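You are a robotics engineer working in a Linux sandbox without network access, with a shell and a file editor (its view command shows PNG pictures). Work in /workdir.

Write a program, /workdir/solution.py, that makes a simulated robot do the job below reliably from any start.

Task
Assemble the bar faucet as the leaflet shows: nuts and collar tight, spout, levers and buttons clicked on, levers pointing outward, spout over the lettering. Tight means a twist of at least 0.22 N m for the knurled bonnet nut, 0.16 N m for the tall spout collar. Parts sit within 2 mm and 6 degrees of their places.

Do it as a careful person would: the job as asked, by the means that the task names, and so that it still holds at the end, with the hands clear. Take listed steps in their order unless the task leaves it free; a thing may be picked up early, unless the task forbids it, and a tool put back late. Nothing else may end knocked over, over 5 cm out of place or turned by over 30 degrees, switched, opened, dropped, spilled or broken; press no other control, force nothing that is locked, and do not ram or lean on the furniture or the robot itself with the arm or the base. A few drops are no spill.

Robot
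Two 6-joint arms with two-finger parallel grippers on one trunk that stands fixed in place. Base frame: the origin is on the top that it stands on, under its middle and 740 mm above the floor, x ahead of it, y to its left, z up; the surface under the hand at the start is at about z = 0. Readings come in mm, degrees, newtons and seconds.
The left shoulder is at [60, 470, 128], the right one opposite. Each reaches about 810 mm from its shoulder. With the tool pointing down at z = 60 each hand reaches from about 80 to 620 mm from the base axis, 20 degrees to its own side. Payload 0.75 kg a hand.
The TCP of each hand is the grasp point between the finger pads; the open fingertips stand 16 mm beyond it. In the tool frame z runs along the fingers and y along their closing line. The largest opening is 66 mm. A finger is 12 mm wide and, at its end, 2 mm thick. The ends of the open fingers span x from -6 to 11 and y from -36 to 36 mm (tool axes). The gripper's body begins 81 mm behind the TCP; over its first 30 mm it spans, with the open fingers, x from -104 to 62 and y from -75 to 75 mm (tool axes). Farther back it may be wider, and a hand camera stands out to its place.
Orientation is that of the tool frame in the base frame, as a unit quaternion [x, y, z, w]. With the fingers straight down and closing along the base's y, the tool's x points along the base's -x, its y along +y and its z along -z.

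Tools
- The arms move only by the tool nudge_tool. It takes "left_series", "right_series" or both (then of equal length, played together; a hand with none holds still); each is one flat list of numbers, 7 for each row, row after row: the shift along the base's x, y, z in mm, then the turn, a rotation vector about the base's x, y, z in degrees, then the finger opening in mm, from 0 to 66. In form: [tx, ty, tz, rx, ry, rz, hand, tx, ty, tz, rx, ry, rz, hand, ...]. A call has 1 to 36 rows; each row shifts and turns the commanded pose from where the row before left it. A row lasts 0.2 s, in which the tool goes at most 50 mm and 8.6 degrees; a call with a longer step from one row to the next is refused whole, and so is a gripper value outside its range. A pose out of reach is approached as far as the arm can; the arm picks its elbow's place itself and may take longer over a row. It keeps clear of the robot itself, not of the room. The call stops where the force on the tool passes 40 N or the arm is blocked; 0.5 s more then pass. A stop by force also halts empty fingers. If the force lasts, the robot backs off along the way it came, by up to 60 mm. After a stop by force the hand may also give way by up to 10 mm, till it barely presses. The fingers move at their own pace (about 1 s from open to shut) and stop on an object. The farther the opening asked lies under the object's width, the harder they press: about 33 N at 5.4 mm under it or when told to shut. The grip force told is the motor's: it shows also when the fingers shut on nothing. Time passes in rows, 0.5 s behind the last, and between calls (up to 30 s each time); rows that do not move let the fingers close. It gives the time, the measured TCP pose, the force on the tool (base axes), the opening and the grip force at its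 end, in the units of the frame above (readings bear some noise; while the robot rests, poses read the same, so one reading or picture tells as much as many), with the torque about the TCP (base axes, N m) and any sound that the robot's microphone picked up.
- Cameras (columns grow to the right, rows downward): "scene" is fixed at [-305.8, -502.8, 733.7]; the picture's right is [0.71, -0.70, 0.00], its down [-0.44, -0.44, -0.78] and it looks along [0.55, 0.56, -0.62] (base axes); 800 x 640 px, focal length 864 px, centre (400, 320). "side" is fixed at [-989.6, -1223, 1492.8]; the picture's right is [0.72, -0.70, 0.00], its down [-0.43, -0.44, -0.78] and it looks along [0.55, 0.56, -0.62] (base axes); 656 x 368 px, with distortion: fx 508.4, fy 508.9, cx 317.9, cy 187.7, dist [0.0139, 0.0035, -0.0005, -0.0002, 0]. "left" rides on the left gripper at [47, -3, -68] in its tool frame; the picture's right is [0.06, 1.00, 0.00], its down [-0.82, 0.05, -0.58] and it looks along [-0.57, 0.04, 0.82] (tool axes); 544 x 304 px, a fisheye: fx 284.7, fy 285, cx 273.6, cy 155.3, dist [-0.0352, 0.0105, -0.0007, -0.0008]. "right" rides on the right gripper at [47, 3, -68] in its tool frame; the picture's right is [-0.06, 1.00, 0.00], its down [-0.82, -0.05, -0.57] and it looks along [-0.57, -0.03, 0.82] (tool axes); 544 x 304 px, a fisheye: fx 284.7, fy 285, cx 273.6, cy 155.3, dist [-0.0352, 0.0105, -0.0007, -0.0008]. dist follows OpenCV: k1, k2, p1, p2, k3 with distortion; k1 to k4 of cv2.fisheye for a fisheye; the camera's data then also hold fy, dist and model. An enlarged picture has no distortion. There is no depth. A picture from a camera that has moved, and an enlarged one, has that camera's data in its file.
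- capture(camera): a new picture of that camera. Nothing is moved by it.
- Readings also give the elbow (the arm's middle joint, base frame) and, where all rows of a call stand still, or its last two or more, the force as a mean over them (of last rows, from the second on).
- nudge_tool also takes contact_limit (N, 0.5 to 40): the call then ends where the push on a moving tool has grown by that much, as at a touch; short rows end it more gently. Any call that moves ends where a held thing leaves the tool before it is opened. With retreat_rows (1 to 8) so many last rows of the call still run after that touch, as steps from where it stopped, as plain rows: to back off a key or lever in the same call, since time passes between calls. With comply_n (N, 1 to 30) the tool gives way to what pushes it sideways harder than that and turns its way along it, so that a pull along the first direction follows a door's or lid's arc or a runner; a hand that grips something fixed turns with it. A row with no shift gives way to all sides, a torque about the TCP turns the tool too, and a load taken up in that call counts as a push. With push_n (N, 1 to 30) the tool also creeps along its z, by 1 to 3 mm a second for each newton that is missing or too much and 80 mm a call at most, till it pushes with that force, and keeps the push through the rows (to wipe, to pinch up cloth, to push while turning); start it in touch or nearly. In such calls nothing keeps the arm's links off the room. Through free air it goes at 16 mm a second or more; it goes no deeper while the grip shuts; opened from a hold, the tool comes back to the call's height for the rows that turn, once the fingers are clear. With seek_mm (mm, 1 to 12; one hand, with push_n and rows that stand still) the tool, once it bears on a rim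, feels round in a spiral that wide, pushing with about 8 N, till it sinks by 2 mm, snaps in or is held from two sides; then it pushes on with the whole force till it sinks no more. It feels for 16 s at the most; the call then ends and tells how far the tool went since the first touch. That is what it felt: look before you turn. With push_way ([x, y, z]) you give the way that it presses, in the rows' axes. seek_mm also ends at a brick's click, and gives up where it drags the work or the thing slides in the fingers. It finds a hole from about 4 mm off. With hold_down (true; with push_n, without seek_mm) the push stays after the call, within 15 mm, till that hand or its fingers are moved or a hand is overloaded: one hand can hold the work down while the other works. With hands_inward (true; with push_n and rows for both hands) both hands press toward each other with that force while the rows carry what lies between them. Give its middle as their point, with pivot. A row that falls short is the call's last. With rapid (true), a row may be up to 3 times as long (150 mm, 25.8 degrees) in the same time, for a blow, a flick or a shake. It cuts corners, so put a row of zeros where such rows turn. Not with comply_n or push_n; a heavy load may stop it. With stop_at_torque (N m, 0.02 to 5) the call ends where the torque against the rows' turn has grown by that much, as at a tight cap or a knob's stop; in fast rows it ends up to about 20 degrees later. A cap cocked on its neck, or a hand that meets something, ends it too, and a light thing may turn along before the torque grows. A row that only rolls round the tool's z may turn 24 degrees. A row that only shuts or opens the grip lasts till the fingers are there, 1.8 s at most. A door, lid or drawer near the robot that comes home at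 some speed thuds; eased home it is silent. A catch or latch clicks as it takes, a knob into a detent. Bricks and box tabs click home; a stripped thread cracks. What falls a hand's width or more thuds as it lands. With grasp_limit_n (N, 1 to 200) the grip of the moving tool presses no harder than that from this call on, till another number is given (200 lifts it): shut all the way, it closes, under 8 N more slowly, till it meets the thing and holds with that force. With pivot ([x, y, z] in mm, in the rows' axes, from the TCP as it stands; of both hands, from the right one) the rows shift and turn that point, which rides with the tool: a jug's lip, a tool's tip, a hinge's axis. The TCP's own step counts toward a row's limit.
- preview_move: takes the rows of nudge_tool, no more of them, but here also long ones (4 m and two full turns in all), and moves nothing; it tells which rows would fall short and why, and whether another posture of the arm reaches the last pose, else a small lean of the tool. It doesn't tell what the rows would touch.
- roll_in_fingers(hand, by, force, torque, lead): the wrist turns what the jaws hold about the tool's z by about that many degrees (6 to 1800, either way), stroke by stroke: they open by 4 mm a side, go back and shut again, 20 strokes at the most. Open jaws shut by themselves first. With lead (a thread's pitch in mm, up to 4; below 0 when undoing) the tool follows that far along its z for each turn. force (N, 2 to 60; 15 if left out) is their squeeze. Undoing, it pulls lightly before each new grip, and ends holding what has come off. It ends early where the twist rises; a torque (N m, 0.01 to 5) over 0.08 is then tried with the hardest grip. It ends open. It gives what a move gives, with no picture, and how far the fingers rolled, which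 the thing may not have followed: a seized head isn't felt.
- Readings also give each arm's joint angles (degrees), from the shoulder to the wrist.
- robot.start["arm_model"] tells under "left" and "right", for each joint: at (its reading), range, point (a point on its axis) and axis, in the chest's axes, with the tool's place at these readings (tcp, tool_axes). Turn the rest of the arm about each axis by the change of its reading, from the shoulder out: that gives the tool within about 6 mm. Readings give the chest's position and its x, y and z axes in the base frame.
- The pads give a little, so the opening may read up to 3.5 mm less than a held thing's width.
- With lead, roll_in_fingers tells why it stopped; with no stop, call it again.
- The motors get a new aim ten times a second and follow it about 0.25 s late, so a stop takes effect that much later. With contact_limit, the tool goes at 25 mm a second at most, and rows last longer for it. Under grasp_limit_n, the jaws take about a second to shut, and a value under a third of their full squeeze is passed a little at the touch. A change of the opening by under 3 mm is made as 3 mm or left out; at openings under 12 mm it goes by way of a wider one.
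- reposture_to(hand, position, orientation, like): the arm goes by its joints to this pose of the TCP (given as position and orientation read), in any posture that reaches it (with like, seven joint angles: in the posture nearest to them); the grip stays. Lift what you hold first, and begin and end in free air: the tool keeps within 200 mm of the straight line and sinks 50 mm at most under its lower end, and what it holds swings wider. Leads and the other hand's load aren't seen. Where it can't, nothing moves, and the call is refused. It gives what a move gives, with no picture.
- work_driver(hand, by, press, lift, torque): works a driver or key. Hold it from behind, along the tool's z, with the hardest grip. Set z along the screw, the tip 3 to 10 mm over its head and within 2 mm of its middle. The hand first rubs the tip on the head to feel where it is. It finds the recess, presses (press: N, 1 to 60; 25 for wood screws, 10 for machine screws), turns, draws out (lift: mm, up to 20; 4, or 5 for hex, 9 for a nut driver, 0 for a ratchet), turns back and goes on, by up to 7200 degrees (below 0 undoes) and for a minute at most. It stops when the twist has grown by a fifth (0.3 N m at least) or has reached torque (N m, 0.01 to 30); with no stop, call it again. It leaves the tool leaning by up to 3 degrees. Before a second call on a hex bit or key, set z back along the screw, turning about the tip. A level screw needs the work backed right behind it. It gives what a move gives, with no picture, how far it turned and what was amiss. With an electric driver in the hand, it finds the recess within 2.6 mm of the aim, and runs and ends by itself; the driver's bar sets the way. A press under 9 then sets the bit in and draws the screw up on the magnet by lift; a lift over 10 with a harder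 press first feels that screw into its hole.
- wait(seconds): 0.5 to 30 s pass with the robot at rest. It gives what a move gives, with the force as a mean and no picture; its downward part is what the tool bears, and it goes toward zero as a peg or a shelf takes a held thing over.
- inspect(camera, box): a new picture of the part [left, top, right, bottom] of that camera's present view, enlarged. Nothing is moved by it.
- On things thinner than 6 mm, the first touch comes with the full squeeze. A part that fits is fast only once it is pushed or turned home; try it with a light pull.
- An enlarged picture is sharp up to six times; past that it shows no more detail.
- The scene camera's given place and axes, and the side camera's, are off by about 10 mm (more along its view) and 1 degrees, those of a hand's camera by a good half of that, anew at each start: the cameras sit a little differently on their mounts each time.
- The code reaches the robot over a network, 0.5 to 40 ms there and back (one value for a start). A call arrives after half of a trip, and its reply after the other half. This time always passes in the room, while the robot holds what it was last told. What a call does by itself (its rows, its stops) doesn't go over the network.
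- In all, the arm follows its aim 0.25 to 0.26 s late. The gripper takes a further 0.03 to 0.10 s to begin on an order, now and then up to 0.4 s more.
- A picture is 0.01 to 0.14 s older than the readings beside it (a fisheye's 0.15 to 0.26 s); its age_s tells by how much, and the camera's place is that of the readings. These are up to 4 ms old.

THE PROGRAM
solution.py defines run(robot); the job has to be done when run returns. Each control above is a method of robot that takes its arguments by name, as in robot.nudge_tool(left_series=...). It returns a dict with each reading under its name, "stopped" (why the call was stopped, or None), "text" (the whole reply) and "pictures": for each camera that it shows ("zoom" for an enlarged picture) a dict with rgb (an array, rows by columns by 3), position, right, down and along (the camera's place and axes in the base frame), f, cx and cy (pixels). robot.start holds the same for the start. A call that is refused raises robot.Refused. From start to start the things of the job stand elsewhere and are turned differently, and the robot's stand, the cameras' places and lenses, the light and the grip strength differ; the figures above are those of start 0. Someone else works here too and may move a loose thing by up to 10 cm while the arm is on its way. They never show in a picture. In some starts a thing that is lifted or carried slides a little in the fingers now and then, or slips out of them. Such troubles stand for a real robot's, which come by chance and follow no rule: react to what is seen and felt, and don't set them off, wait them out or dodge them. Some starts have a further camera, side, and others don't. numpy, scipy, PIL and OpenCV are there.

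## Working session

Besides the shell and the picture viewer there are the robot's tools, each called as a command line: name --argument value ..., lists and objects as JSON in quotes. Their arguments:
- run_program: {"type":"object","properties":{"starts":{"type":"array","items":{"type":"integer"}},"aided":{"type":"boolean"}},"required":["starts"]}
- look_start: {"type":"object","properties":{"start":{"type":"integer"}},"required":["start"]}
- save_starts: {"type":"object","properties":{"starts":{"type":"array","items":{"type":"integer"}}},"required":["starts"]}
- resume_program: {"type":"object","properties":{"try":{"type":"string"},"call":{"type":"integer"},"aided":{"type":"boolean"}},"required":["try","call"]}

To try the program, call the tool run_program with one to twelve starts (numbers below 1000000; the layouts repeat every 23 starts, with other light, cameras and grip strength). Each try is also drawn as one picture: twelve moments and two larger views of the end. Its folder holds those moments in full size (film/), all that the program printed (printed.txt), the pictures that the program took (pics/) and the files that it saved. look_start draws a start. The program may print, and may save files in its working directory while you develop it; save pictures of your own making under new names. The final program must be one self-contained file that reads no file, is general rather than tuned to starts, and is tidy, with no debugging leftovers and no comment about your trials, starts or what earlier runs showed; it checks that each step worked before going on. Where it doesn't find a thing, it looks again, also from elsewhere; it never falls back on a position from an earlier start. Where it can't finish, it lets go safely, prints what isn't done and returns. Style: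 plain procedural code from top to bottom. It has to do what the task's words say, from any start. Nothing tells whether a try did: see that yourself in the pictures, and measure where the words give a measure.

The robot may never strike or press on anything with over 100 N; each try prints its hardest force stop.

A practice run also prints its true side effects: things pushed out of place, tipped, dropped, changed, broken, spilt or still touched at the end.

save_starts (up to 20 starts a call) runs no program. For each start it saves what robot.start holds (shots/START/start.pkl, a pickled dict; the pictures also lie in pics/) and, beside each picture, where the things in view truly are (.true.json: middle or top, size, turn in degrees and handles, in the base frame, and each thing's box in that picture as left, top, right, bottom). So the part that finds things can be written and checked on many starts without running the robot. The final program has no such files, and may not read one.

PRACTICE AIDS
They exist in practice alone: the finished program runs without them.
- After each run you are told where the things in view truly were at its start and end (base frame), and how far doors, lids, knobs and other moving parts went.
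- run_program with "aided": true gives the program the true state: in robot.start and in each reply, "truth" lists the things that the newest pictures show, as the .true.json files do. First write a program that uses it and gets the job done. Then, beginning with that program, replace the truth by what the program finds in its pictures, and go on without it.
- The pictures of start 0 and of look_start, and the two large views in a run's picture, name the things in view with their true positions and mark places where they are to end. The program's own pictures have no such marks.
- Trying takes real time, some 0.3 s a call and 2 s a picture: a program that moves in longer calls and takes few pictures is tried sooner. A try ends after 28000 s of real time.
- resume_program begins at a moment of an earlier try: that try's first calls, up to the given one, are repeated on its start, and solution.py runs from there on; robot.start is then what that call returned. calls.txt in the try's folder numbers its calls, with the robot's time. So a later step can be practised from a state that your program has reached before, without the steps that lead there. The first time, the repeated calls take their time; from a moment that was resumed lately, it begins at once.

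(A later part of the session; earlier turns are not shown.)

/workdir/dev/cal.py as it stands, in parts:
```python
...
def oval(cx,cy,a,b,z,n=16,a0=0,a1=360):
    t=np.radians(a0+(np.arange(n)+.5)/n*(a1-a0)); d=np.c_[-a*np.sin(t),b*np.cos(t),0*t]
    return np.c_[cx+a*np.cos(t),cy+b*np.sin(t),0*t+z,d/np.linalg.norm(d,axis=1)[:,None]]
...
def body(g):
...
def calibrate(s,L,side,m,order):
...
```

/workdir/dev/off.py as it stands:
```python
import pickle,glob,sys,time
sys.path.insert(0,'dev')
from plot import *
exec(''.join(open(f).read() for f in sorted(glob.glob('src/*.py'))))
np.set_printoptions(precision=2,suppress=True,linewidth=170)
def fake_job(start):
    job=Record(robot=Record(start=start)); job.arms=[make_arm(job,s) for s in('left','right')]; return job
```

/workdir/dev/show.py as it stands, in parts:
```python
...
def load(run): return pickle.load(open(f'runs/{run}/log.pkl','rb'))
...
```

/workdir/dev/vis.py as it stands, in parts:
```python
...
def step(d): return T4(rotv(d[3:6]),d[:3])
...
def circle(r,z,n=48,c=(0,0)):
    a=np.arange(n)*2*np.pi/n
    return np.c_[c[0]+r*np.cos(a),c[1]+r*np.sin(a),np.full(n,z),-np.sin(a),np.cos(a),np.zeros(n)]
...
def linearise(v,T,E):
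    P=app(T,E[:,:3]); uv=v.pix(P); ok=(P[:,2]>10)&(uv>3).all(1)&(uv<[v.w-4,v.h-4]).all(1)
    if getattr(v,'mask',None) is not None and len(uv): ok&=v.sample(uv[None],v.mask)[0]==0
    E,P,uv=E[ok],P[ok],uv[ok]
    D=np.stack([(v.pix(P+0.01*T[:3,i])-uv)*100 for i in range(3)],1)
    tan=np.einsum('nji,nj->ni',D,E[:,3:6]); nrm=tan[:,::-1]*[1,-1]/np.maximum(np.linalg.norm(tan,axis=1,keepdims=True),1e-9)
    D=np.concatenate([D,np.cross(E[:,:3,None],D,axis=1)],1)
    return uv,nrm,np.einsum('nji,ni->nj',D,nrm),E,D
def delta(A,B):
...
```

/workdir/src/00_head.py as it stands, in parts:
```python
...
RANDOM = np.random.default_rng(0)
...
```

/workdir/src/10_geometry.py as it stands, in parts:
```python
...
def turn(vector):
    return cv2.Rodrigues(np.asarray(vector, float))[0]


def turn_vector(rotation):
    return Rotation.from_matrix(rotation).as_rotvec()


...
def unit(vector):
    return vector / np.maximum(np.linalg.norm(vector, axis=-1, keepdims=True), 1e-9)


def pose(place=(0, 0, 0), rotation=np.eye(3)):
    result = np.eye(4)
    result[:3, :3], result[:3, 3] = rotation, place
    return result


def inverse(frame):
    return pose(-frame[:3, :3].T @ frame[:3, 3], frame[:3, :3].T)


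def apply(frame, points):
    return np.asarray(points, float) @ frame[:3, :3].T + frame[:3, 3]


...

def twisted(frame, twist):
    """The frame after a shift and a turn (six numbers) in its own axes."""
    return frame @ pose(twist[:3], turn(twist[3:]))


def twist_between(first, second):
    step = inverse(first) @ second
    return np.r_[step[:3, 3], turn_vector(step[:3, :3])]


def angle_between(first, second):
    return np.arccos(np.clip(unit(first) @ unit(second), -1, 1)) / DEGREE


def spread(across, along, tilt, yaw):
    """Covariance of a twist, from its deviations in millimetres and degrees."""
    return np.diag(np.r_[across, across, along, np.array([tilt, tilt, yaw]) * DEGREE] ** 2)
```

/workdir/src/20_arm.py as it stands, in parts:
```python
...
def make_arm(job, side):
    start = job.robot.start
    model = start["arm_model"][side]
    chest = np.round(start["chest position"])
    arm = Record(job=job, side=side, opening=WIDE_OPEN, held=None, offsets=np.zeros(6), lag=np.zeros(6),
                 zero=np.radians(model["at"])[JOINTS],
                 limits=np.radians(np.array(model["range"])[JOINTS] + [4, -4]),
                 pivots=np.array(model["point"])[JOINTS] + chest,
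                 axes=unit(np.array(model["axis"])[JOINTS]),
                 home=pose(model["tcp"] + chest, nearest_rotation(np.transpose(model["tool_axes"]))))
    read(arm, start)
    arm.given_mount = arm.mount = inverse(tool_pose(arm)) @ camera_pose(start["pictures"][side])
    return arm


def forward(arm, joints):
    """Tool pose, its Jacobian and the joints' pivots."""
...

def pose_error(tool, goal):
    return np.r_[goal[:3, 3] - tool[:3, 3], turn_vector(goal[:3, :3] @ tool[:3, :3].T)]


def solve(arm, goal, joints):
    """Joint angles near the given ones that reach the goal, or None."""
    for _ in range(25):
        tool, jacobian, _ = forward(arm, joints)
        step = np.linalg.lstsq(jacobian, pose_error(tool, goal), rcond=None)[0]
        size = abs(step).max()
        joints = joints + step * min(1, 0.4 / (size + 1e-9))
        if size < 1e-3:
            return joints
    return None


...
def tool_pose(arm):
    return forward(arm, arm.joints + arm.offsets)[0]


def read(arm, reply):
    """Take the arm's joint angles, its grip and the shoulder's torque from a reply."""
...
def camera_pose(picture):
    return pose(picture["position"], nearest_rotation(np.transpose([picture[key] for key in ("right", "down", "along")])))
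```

```bash
cd /workdir
python3 - <<'EOF'
s=open('src/10_geometry.py').read()
i=s.index('def twisted'); j=s.index('def angle_between')
s=s[:i]+'''def twisted(frame, twist):
    """The frame after a shift and a turn about its origin (six numbers, base axes)."""
    return pose(frame[:3, 3] + twist[:3], turn(twist[3:]) @ frame[:3, :3])


def twist_between(first, second):
    return np.r_[second[:3, 3] - first[:3, 3], turn_vector(second[:3, :3] @ first[:3, :3].T)]


'''+s[j:]
s=s.replace('def spread(across, along, tilt, yaw)','def spread(across, height, tilt, yaw)').replace('across, across, along,','across, across, height,')
open('src/10_geometry.py','w').write(s)
s=open('src/20_arm.py').read()
i=s.index('def pose_error'); j=s.index('def solve')
s=(s[:i]+s[j:]).replace('pose_error','twist_between')
open('src/20_arm.py','w').write(s)
EOF
cat > src/30_vision.py <<'EOF'

# ---------------------------------------------------------------- pictures

# Cross-sections of a finger in tool axes: z, least and greatest x, inner and outer y beyond half the opening.
FINGER = np.array([[16, -5.5, 5.5, 0, 2], [-27, -27, 13.5, 1.5, 19], [-38, -33, 22, 2, 20], [-52, -33, 22, 2, 20.0]])


def make_view(arm, picture):
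    rgb = picture["rgb"]
    view = Record(rgb=rgb, size=np.array(rgb.shape[1::-1]), distances=None,
                  focal=np.array([picture["f"], picture.get("fy", picture["f"])]),
                  centre=np.array([picture["cx"], picture["cy"]]) - 0.5,
                  fisheye=picture["dist"] if picture.get("model") == "fisheye" else None,
                  image=np.log(cv2.GaussianBlur(rgb.astype(np.float32), (0, 0), 0.9) + 30),
                  joints=solve(arm, camera_pose(picture) @ inverse(arm.given_mount), arm.joints))
    view.tool = forward(arm, view.joints + arm.offsets)[0]
    view.pose = view.tool @ arm.mount
    view.mask = finger_mask(view, arm.width)
    return view


def look(arm, place=None, radius=None):
    """A picture from the hand's camera: all of it, or enlarged around a place."""
    robot = arm.job.robot
    if place is None:
        return make_view(arm, robot.capture(camera=arm.side)["pictures"][arm.side])
    point = apply(inverse(tool_pose(arm) @ arm.mount), place)
    half = np.clip(arm.lens.focal[0] * radius / np.linalg.norm(point), 45, arm.lens.size[1] / 2 - 1)
    middle = np.clip(to_pixels(arm.lens, point), half, arm.lens.size - half)
    box = [int(value) for value in (*(middle - half), *(middle + half))]
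    return make_view(arm, robot.inspect(camera=arm.side, box=box)["pictures"]["zoom"])


def to_pixels(view, points):
    """Pixels of points given in the camera's axes."""
    if view.fisheye is None:
        return points[..., :2] / np.maximum(points[..., 2:], 1e-3) * view.focal + view.centre
    sideways = np.maximum(np.hypot(points[..., :1], points[..., 1:2]), 1e-6)
    angle = np.arctan2(sideways, points[..., 2:])
    bent = angle * np.polyval([*view.fisheye[::-1], 1], angle * angle)
    return points[..., :2] / sideways * bent * view.focal + view.centre


def project(view, points):
    return to_pixels(view, apply(inverse(view.pose), points))


def sample(image, pixels):
    pixels = np.atleast_2d(pixels).astype(np.float32)
    grid = pixels if pixels.ndim == 3 else pixels[None]
    values = cv2.remap(image, grid, None, cv2.INTER_LINEAR, borderMode=cv2.BORDER_REPLICATE)
    return values if pixels.ndim == 3 else values[0]


def in_sight(view, pixels):
    inside = (pixels > 3).all(-1) & (pixels < view.size - 4).all(-1)
    return inside & (sample(view.mask, pixels) == 0)


def finger_mask(view, width):
    """Which pixels the fingers cover."""
    mask = np.zeros(view.size[::-1], np.uint8)
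    sections = np.vstack([np.linspace(first, second, 4) for first, second in zip(FINGER, FINGER[1:])])
    for side in (-1, 1):
        rims = [[(x, side * (width / 2 + y), z) for x in np.linspace(low, high, 4) for y in (inner, outer)]
                for z, low, high, inner, outer in sections]
        for first, second in zip(rims, rims[1:]):
            cover(mask, project(view, apply(view.tool, first + second)))
    return cv2.dilate(mask, np.ones((int(view.focal[0] / 55) | 1,) * 2, np.uint8))


def cover(mask, pixels):
    cv2.fillConvexPoly(mask, cv2.convexHull(np.clip(pixels, -2e4, 2e4).astype(np.int32)), 255)


def top_view(view, height, x_range, y_range, step=1.0):
    """The picture laid out on a level plane (rows along x, columns along y), and which cells it shows."""
    x, y = np.meshgrid(np.arange(*x_range, step), np.arange(*y_range, step), indexing="ij")
    pixels = project(view, np.stack([x, y, np.full_like(x, height)], -1))
    return sample(view.image, pixels), in_sight(view, pixels)


# ---------------------------------------------------------------- fitting edge models to pictures

def ring(radius, z, y=0.0, count=28, x=0.0, arc=(0, 360), y_radius=None):
    """Edge points, each with its direction, around a level circle or oval."""
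    angle = np.radians(arc[0] + (np.arange(count) + 0.5) / count * (arc[1] - arc[0]))
    cos, sin, zero, wide = np.cos(angle), np.sin(angle), np.zeros(count), y_radius or radius
    return np.c_[x + radius * cos, y + wide * sin, z + zero, unit(np.c_[-radius * sin, wide * cos, zero])]


def line(start, end, count):
    start, end = np.asarray(start, float), np.asarray(end, float)
    shares = (np.arange(count)[:, None] + 0.5) / count
    return np.c_[start + shares * (end - start), np.tile(unit(end - start), (count, 1))]


def rod(start, end, radius, outlined=True):
    """A solid cylinder: it hides edges, and its outline is an edge itself."""
    start, end = np.asarray(start, float), np.asarray(end, float)
    return Record(start=start, end=end, radius=radius, outlined=outlined)


def post(radius, low, high, y=0.0, outlined=True):
    return rod((0, y, low), (0, y, high), radius, outlined)


def make_model(edges, rods=()):
    return Record(edges=np.vstack(edges), rods=list(rods))


def placed(model, frame):
    edges = np.c_[apply(frame, model.edges[:, :3]), model.edges[:, 3:] @ frame[:3, :3].T]
    return make_model([edges], [rod(apply(frame, r.start), apply(frame, r.end), r.radius, r.outlined) for r in model.rods])


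def hidden(points, eye, rods):
    result = np.zeros(len(points), bool)
    for solid in rods:
        length = np.linalg.norm(solid.end - solid.start)
        axis, offset, sight = (solid.end - solid.start) / length, points - solid.start, eye - points
        level, climb = offset @ axis, sight @ axis + 1e-6
        offset, sight = offset - level[:, None] * axis, sight - climb[:, None] * axis
        first, second = (0.2 - level) / climb, (length - 0.2 - level) / climb
        enter, leave = np.maximum(np.minimum(first, second), 0), np.minimum(np.maximum(first, second), 1)
        nearest = np.clip(-(offset * sight).sum(1) / ((sight * sight).sum(1) + 1e-9), enter, leave)
        result |= (leave > enter) & (((offset + nearest[:, None] * sight) ** 2).sum(1) < (solid.radius - 0.15) ** 2)
    return result


def visible_edges(view, model, frame):
    """The model's edges and outlines that face the camera, in the base frame."""
    eye = apply(inverse(frame), view.pose[:3, 3])
    edges = [model.edges]
    for solid in model.rods:
        span, toward = solid.end - solid.start, eye - solid.start
        across = toward - unit(span) * (toward @ unit(span))
        distance = np.linalg.norm(across)
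        count = int(np.linalg.norm(span) / 2.5 * distance / np.linalg.norm(toward))
        if solid.outlined and count and distance > 1.3 * solid.radius:
            cos = solid.radius / distance
            sideways = np.cross(unit(span), across) * np.sqrt(1 - cos * cos)
            for rim in (cos * (cos * across + sideways), cos * (cos * across - sideways)):
                edges.append(line(solid.start + rim, solid.end + rim, count))
    edges = np.vstack(edges)
    return placed(make_model([edges[~hidden(edges[:, :3], eye, model.rods)]]), frame).edges


def edges_in_picture(view, model, frame):
    """Visible edge points, their pixels and normals, and how far a twist of the model moves them along these."""
    edges = visible_edges(view, model, frame)
    edges = edges[in_sight(view, project(view, edges[:, :3]))]
    points = edges[:, :3]
    pixels = project(view, points)
    slopes = np.stack([(project(view, points + 0.01 * axis) - pixels) * 100 for axis in np.eye(3)], 1)
    normals = unit(np.einsum("nji,nj->ni", slopes, edges[:, 3:])[:, ::-1] * [1, -1])
    slopes = np.einsum("nji,ni->nj", slopes, normals)
    return points, pixels, normals, np.c_[slopes, np.cross(points - frame[:3, 3], slopes)]


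def edge_distances(view):
    """For eight directions, each pixel's distance from an edge of that direction."""
    if view.distances is None:
        slopes = [cv2.Sobel(view.image, -1, order, 1 - order, scale=500) for order in (1, 0)]
        strongest = (slopes[0] ** 2 + slopes[1] ** 2).argmax(2)[..., None]
        across, down = (np.take_along_axis(slope, strongest, 2)[..., 0] for slope in slopes)
        edges = (cv2.Canny(across.astype(np.int16), down.astype(np.int16), 60, 110, L2gradient=True) > 0) & (view.mask == 0)
        direction = np.arctan2(down, across) * 8 / np.pi
        view.distances = np.stack([
            cv2.distanceTransform(np.uint8(~edges | (abs((direction - index + 4) % 8 - 4) >= 1)), cv2.DIST_L2, 3)
            for index in range(8)])
    return view.distances


def closeness(view, pixels, normals, slack):
    """Mean nearness of edge points to picture edges of their direction, from 0 to 1."""
    direction = np.round(np.arctan2(normals[:, 1], normals[:, 0]) * 8 / np.pi).astype(int) % 8
    cells = np.clip(pixels + 0.5, 0, view.size - 1).astype(int)
    return (1 / (1 + (edge_distances(view)[direction, cells[..., 1], cells[..., 0]] / slack) ** 2)).mean(-1)


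def scatter(covariance, count):
    return RANDOM.standard_normal((count, 6)) @ np.linalg.cholesky(covariance).T


def search(view, model, guess, covariance, keep=3):
    """The likeliest poses of a model near a guess, found by trying many and shaking the best."""
    points, _, normals, slopes = edges_in_picture(view, model, guess)
    if len(points) < 12:
        return []
    some = RANDOM.permutation(len(points))[:120]
    camera = inverse(view.pose)
    points, normals = np.float32(points[some] - guess[:3, 3]), normals[some]
    prior, metric = np.linalg.inv(covariance), slopes.T @ slopes / len(slopes)

    def merit(twists, slack):
        rotations = np.float32(camera[:3, :3] @ Rotation.from_rotvec(twists[:, 3:]).as_matrix())
        moved = points @ rotations.transpose(0, 2, 1) + np.float32(apply(camera, guess[:3, 3] + twists[:, :3]))[:, None]
        return 100 * closeness(view, to_pixels(view, moved), normals, slack) - 0.5 * ((twists @ prior) * twists).sum(1)

    doubt = np.sqrt(np.trace(metric @ covariance))
    twists = np.vstack([np.zeros(6), scatter(1.5 * covariance, int(np.clip(30 * doubt ** 1.5, 200, 6000)))])
    slack = float(np.clip(doubt / 4, 1.5, 7))
    twists = twists[np.argsort(-merit(twists, slack))[:16]]
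    for slack in np.geomspace(slack, 1.3, int(5 + slack)):
        trials = twists[:, None] + scatter(np.linalg.inv(3 * prior + 5 * metric / slack ** 2), 16 * 24).reshape(16, 24, 6)
        trials[:, 0] = twists
        merits = merit(trials.reshape(-1, 6), slack).reshape(16, 24)
        twists = trials[np.arange(16), merits.argmax(1)]
    best = []
    for twist in twists[np.argsort(-merits.max(1))]:
        if len(best) < keep and all((twist - other) @ metric @ (twist - other) > 4 for other in best):
            best.append(twist)
    return [twisted(guess, twist) for twist in best]


def edge_peaks(view, pixels, normals, reach):
    """The three strongest picture edges along each normal: their offsets and weights."""
    steps = np.arange(-reach - 2, reach + 3)
    track = pixels[:, None] + steps[:, None] * normals[:, None]
    before, middle, after = (sample(view.image, track + shift * normals[:, None, ::-1] * [1, -1]) for shift in (-1.3, 0, 1.3))
    profile = (before + middle + after) / 3
    slope = np.linalg.norm(profile[:, 2:] - profile[:, :-2], axis=2) / 2
    crosswise = np.linalg.norm(after - before, axis=2)[:, 2:-2] / 2.6
    left, peak, right = slope[:, :-2], slope[:, 1:-1], slope[:, 2:]
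    strength = np.maximum(peak - crosswise - 0.007, 0) * ((peak > left) & (peak >= right))
    offsets = steps[2:-2] + 0.5 * (left - right) / np.minimum(left - 2 * peak + right, -1e-6)
    order = np.argsort(-strength, 1)[:, :3]
    strength, offsets = np.take_along_axis(strength, order, 1), np.take_along_axis(offsets, order, 1)
    return np.where(strength > 0, offsets, 1e3), strength / (strength + 0.025)


def refine(views, model, frame, guess, covariance):
    """Pull a model onto the edges of one or more pictures. The score is the share of its edges that were found."""
    prior = np.linalg.inv(covariance)
    for reach, slacks in ((7, (5, 3.5, 2.5, 1.8)), (3, (1.8, 1.5, 1.5))):
        found = []
        for view in views:
            _, pixels, normals, slopes = edges_in_picture(view, model, frame)
            if len(pixels):
                found.append((slopes, *edge_peaks(view, pixels, normals, reach)))
        if sum(len(item[0]) for item in found) < 12:
            return None
        slopes, offsets, weights = (np.vstack(item) for item in zip(*found))
        strayed, twist = twist_between(guess, frame), np.zeros(6)
        for slack in slacks:
            gaps = offsets - (slopes @ twist)[:, None]
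            pulls = weights / (1 + (gaps / slack) ** 2) ** 2
            score = pulls.max(1).mean()
            pulls = pulls ** 2 / (pulls.sum(1, keepdims=True) + 1e-9) * 2 / slack ** 2
            information = (slopes.T * pulls.sum(1)) @ slopes
            twist += np.linalg.solve(information + prior, (pulls * gaps).sum(1) @ slopes - prior @ (twist + strayed))
        frame = twisted(frame, twist)
    strayed += twist
    return Record(pose=frame, score=score, count=len(slopes), information=information,
                  merit=100 * score - 0.5 * strayed @ prior @ strayed)


def fit(views, model, guess, covariance):
    """The best pose of a model near a guess, or None."""
    fits = [refine(views, model, frame, guess, covariance) for frame in search(views[-1], model, guess, covariance)]
    return max(filter(None, fits), key=lambda found: found.merit, default=None)

EOF
cat > src/40_models.py <<'EOF'

# ---------------------------------------------------------------- the faucet's parts

PORT_SPACING = 50.8
PORT_TOP = 72.0
BLOCK_TOP = -36.2
BLOCK_HALF = np.array([60.2, 110.5])
LETTERING = -43.15


def block_edges():
    """The tap body's block and lettering; origin on top of the middle port, x away from the lettering, y toward HOT."""
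    x, z, (depth, length) = LETTERING, BLOCK_TOP, BLOCK_HALF
    edges = [line((side * depth, -105, z - 1.6), (side * depth, 105, z - 1.6), 24) for side in (-1, 1)]
    edges += [line((-55, side * length, z - 1.6), (55, side * length, z - 1.6), 14) for side in (-1, 1)]
    edges += [line((x - 7, y, z), (x + (7 if y > 50 else 4), y, z), 4) for y in (73.1, 70.0, 63.2, 60.1, 35.8, 32.6)]
    edges += [line((x - 4, y, z), (x + 4, y, z), 4) for y in (-53.7, -56.5, -65.7, -68.5)]
    edges += [line((x + 7.6, 28.3, z), (x + 7.6, 40.3, z), 4), line((x - 6.8, -55, z), (x - 6.8, -63, z), 4)]
    edges += [ring(7.9, z, 49.6, 16, x, y_radius=7.8), ring(5.4, z, 49.6, 12, x, y_radius=4.6),
              ring(7.0, z, -44.75, 16, x, y_radius=6.9), ring(4.7, z, -44.75, 12, x, y_radius=4.0),
              ring(7.0, z, -30.5, 10, x, (-10, 190), 6.9)]
    return edges


def port_model():
    rims = [ring(radius, z, count=20) for radius, z in ((9.45, -1.55), (10.5, 0), (12.6, 0), (13.55, -1.55))]
    return make_model(rims, [post(13.55, BLOCK_TOP, -1.3)])


def joined(models):
    return make_model([model.edges for model in models], [solid for model in models for solid in model.rods])


BARE_BODY = joined([make_model(block_edges())] + [placed(port_model(), pose((0, y * PORT_SPACING, 0))) for y in (-1, 0, 1)])

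EOF
python3 - <<'EOF'
s=open('src/20_arm.py').read()
s=s.replace('''    return arm


def forward''','''    arm.lens = make_view(arm, start["pictures"][side])
    return arm


def forward''',1)
open('src/20_arm.py','w').write(s)
EOF
cat >> dev/off.py <<'EOF'
def draw(v,model,frame,im=None,col=(0,255,0),sc=1,gamma=.75,all=False):
    if im is None: im=cv2.resize((255*(v.rgb[...,::-1]/255.)**gamma).astype(np.uint8),None,fx=sc,fy=sc,interpolation=cv2.INTER_CUBIC if sc>1 else cv2.INTER_AREA)
    if model is not None and frame is not None:
        px=project(v,visible_edges(v,model,frame)[:,:3]) if all else edges_in_picture(v,model,frame)[1]
        for u in (px+.5)*sc-.5:
            if abs(u).max()<4000: cv2.circle(im,(int(u[0]*16),int(u[1]*16)),12,col,-1,cv2.LINE_AA,4)
    return im
def text(im,t,y=12): cv2.putText(im,t,(3,y),0,0.45,(0,255,255),1,cv2.LINE_AA); return im
EOF
cat > dev/b7.py <<'EOF'
exec(open('dev/off.py').read())
import cal as C
mine=globals()
ims=[]; items=[]
for run,side in(('005_start0','left'),('005_start0','right'),('005_start1','right')):
    s,L=C.load(run); c=C.calibrate(s,L,side,C.body(C.G0),[18,6,4,8,2,10,12,14,16,20])
    job=fake_job(s); a=job.arms[side=='right']; a.offsets=c['x'][:6]; a.mount=c['Xn']@C.step(c['x'][6:12])
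    E=[e for e in L if e['side']==side and e['cam']==side and e['pic']['rgb'].shape[0]==544 and (e['tag'].startswith('fingz') or e['tag']=='calz')]
    for e in (E[0],E[2],E[4]) if side=='left' else (E[3],):
        read(a,{**e['r']}); v=make_view(a,e['pic']); im=draw(v,None,None,gamma=.5); cv2.drawContours(im,cv2.findContours(v.mask,cv2.RETR_LIST,cv2.CHAIN_APPROX_NONE)[0],-1,(0,0,255),1); ims.append(text(im,'%s %s %.1f'%(run,side,a.width)))
    print(apply(a.mount,[0,0,0]),a.given_mount[:3,3])
grid(ims,3,'m0.png')
EOF
python3 dev/b7.py
```

```text
left 10 score 0.6 mad [0.19 0.26 0.42 0.16 0.18 0.08] 
 off [-0.01  0.24 -0.9   1.15  0.8  -1.03] mount [ 7.61 -2.32 -6.75] [-0.17 -0.04 -0.07] flex [ 0.   -0.02  0.19  0.33  0.29  0.  ] body [243.24   4.86] 2.1858316350060507 scale% 0.4592747553611493 0.40832276221159414
[ 53.48   3.94 -72.09] [ 47.34  -3.27 -67.97]
skip 4 0.32 skip 2 0.13 skip 12 0.32 skip 14 0.06 skip 16 0.09 skip 20 0.15 right 4 score 0.41 mad [0.27 0.09 0.27 0.21 0.54 0.08] 
 off [-0.09 -0.55  0.32  4.16 -2.39 -5.81] mount [ 9.21 -6.6  -0.26] [-1.16  0.43 -0.25] flex [ 0.   -0.28  0.56  0.23  0.17  0.  ] body [232.54  12.93] 11.331939406505231 scale% -3.4301691822573095 1.5249966628004923
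[ 52.26  12.23 -65.11] [ 47.39   2.7  -68.67]
right 10 score 0.49 mad [0.34 0.27 0.31 0.13 0.09 0.1 ] 
 off [-0.04  0.11 -0.21  1.9   0.67 -1.4 ] mount [-3.65  1.24 -8.12] [ 0.33 -0.04 -0.07] flex [ 0.   -0.03  0.05  0.84  0.24 -0.  ] body [323.54   3.19] 2.460291118180004 scale% 0.17454685680767074 0.3664175747917116
[ 50.8   -0.32 -76.09] [ 46.78   3.1  -68.71]
```

View /workdir/m0.png

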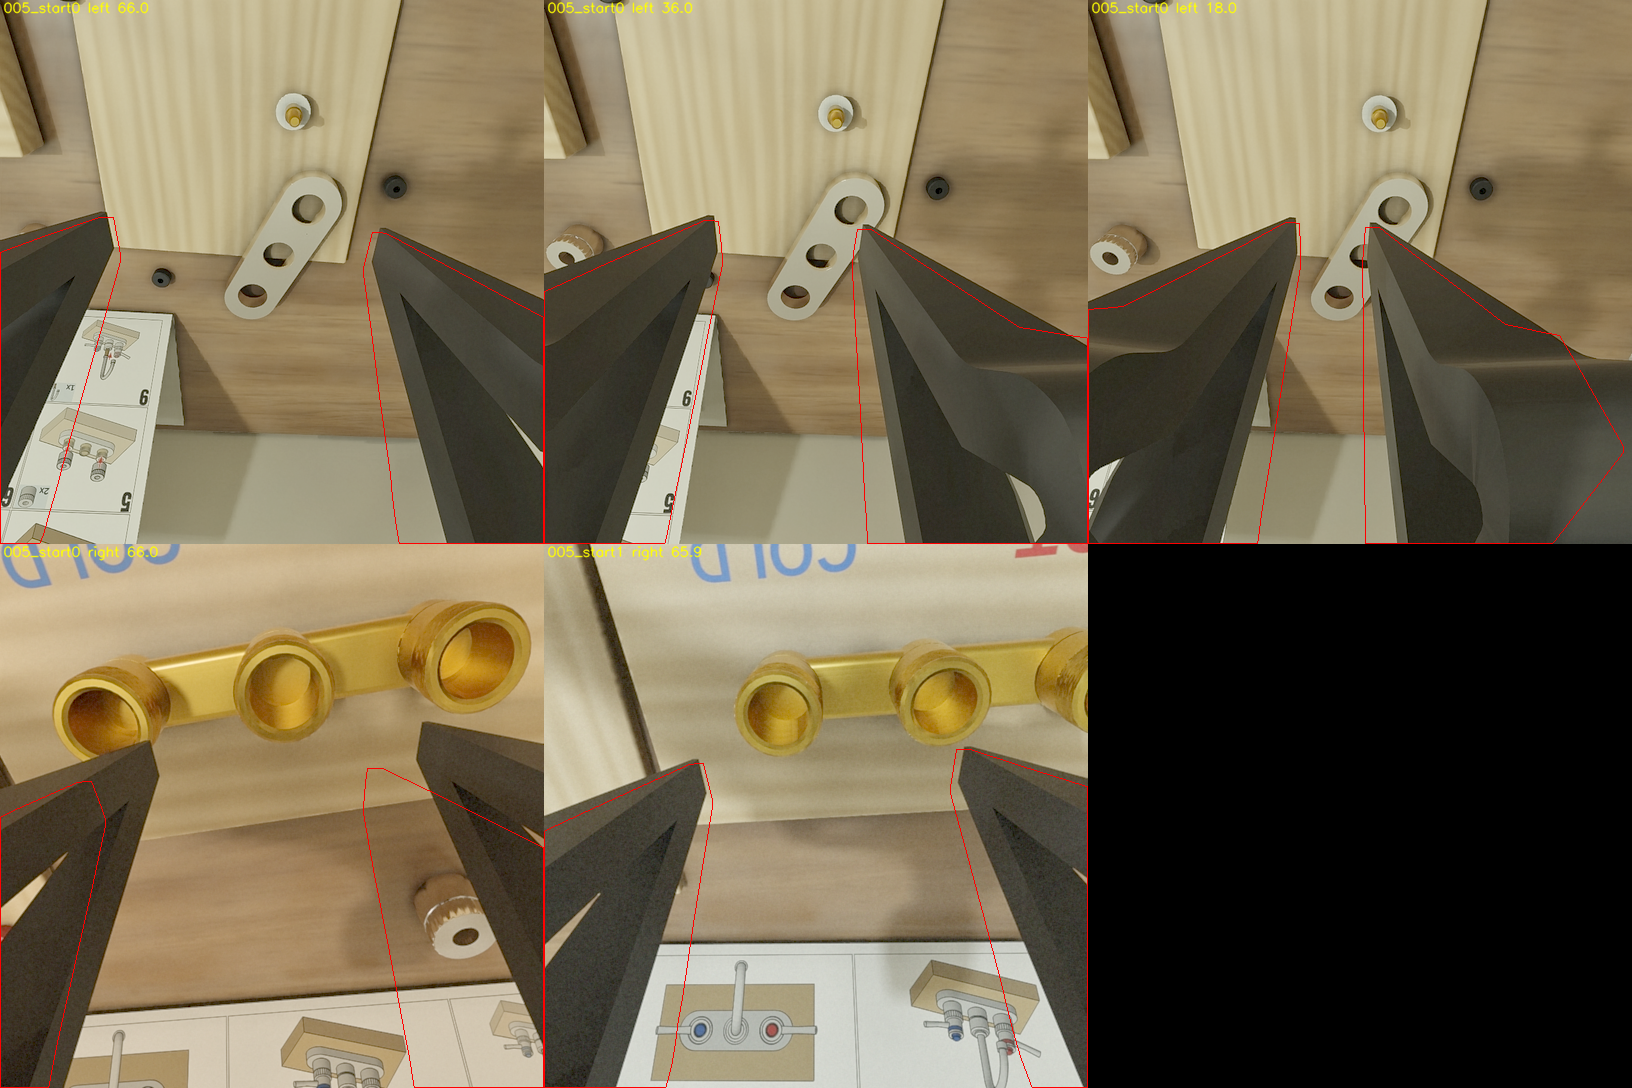

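```bash
cd /workdir; ls; wc -l src/*.py dev/*.py; ls runs
```

```text
dev
m0.png
m1.png
m2.png
pics
runs
shots
solution.py
src
start0
   16 src/00_head.py
   59 src/10_geometry.py
  178 src/20_arm.py
  263 src/30_vision.py
   35 src/40_models.py
   18 dev/a1.py
    5 dev/a2.py
   37 dev/a3.py
   30 dev/a4.py
   16 dev/a5.py
    8 dev/a6.py
   11 dev/a7.py
    8 dev/a8.py
    8 dev/a9.py
   31 dev/armx.py
   16 dev/b1.py
   13 dev/b2.py
   15 dev/b3.py
   15 dev/b4.py
   16 dev/b5.py
    6 dev/b6.py
   12 dev/b7.py
   65 dev/ba.py
   82 dev/cal.py
   19 dev/e1.py
   26 dev/e2.py
   23 dev/e3.py
   22 dev/e4.py
   13 dev/e5.py
   31 dev/kin.py
   15 dev/off.py
   21 dev/plot.py
    7 dev/show.py
   21 dev/t1.py
  130 dev/vis.py
 1291 total
002_start1
003_start0
004_start0
004_start1
004_start2
004_start3
005_start0
005_start1
006_start0
006_start2
006_start3
007_start0
007_start2
008_start0
009_start0
010_start1
011_start1
012_start1
012_start5
013_start1
014_start1
015_start1
```

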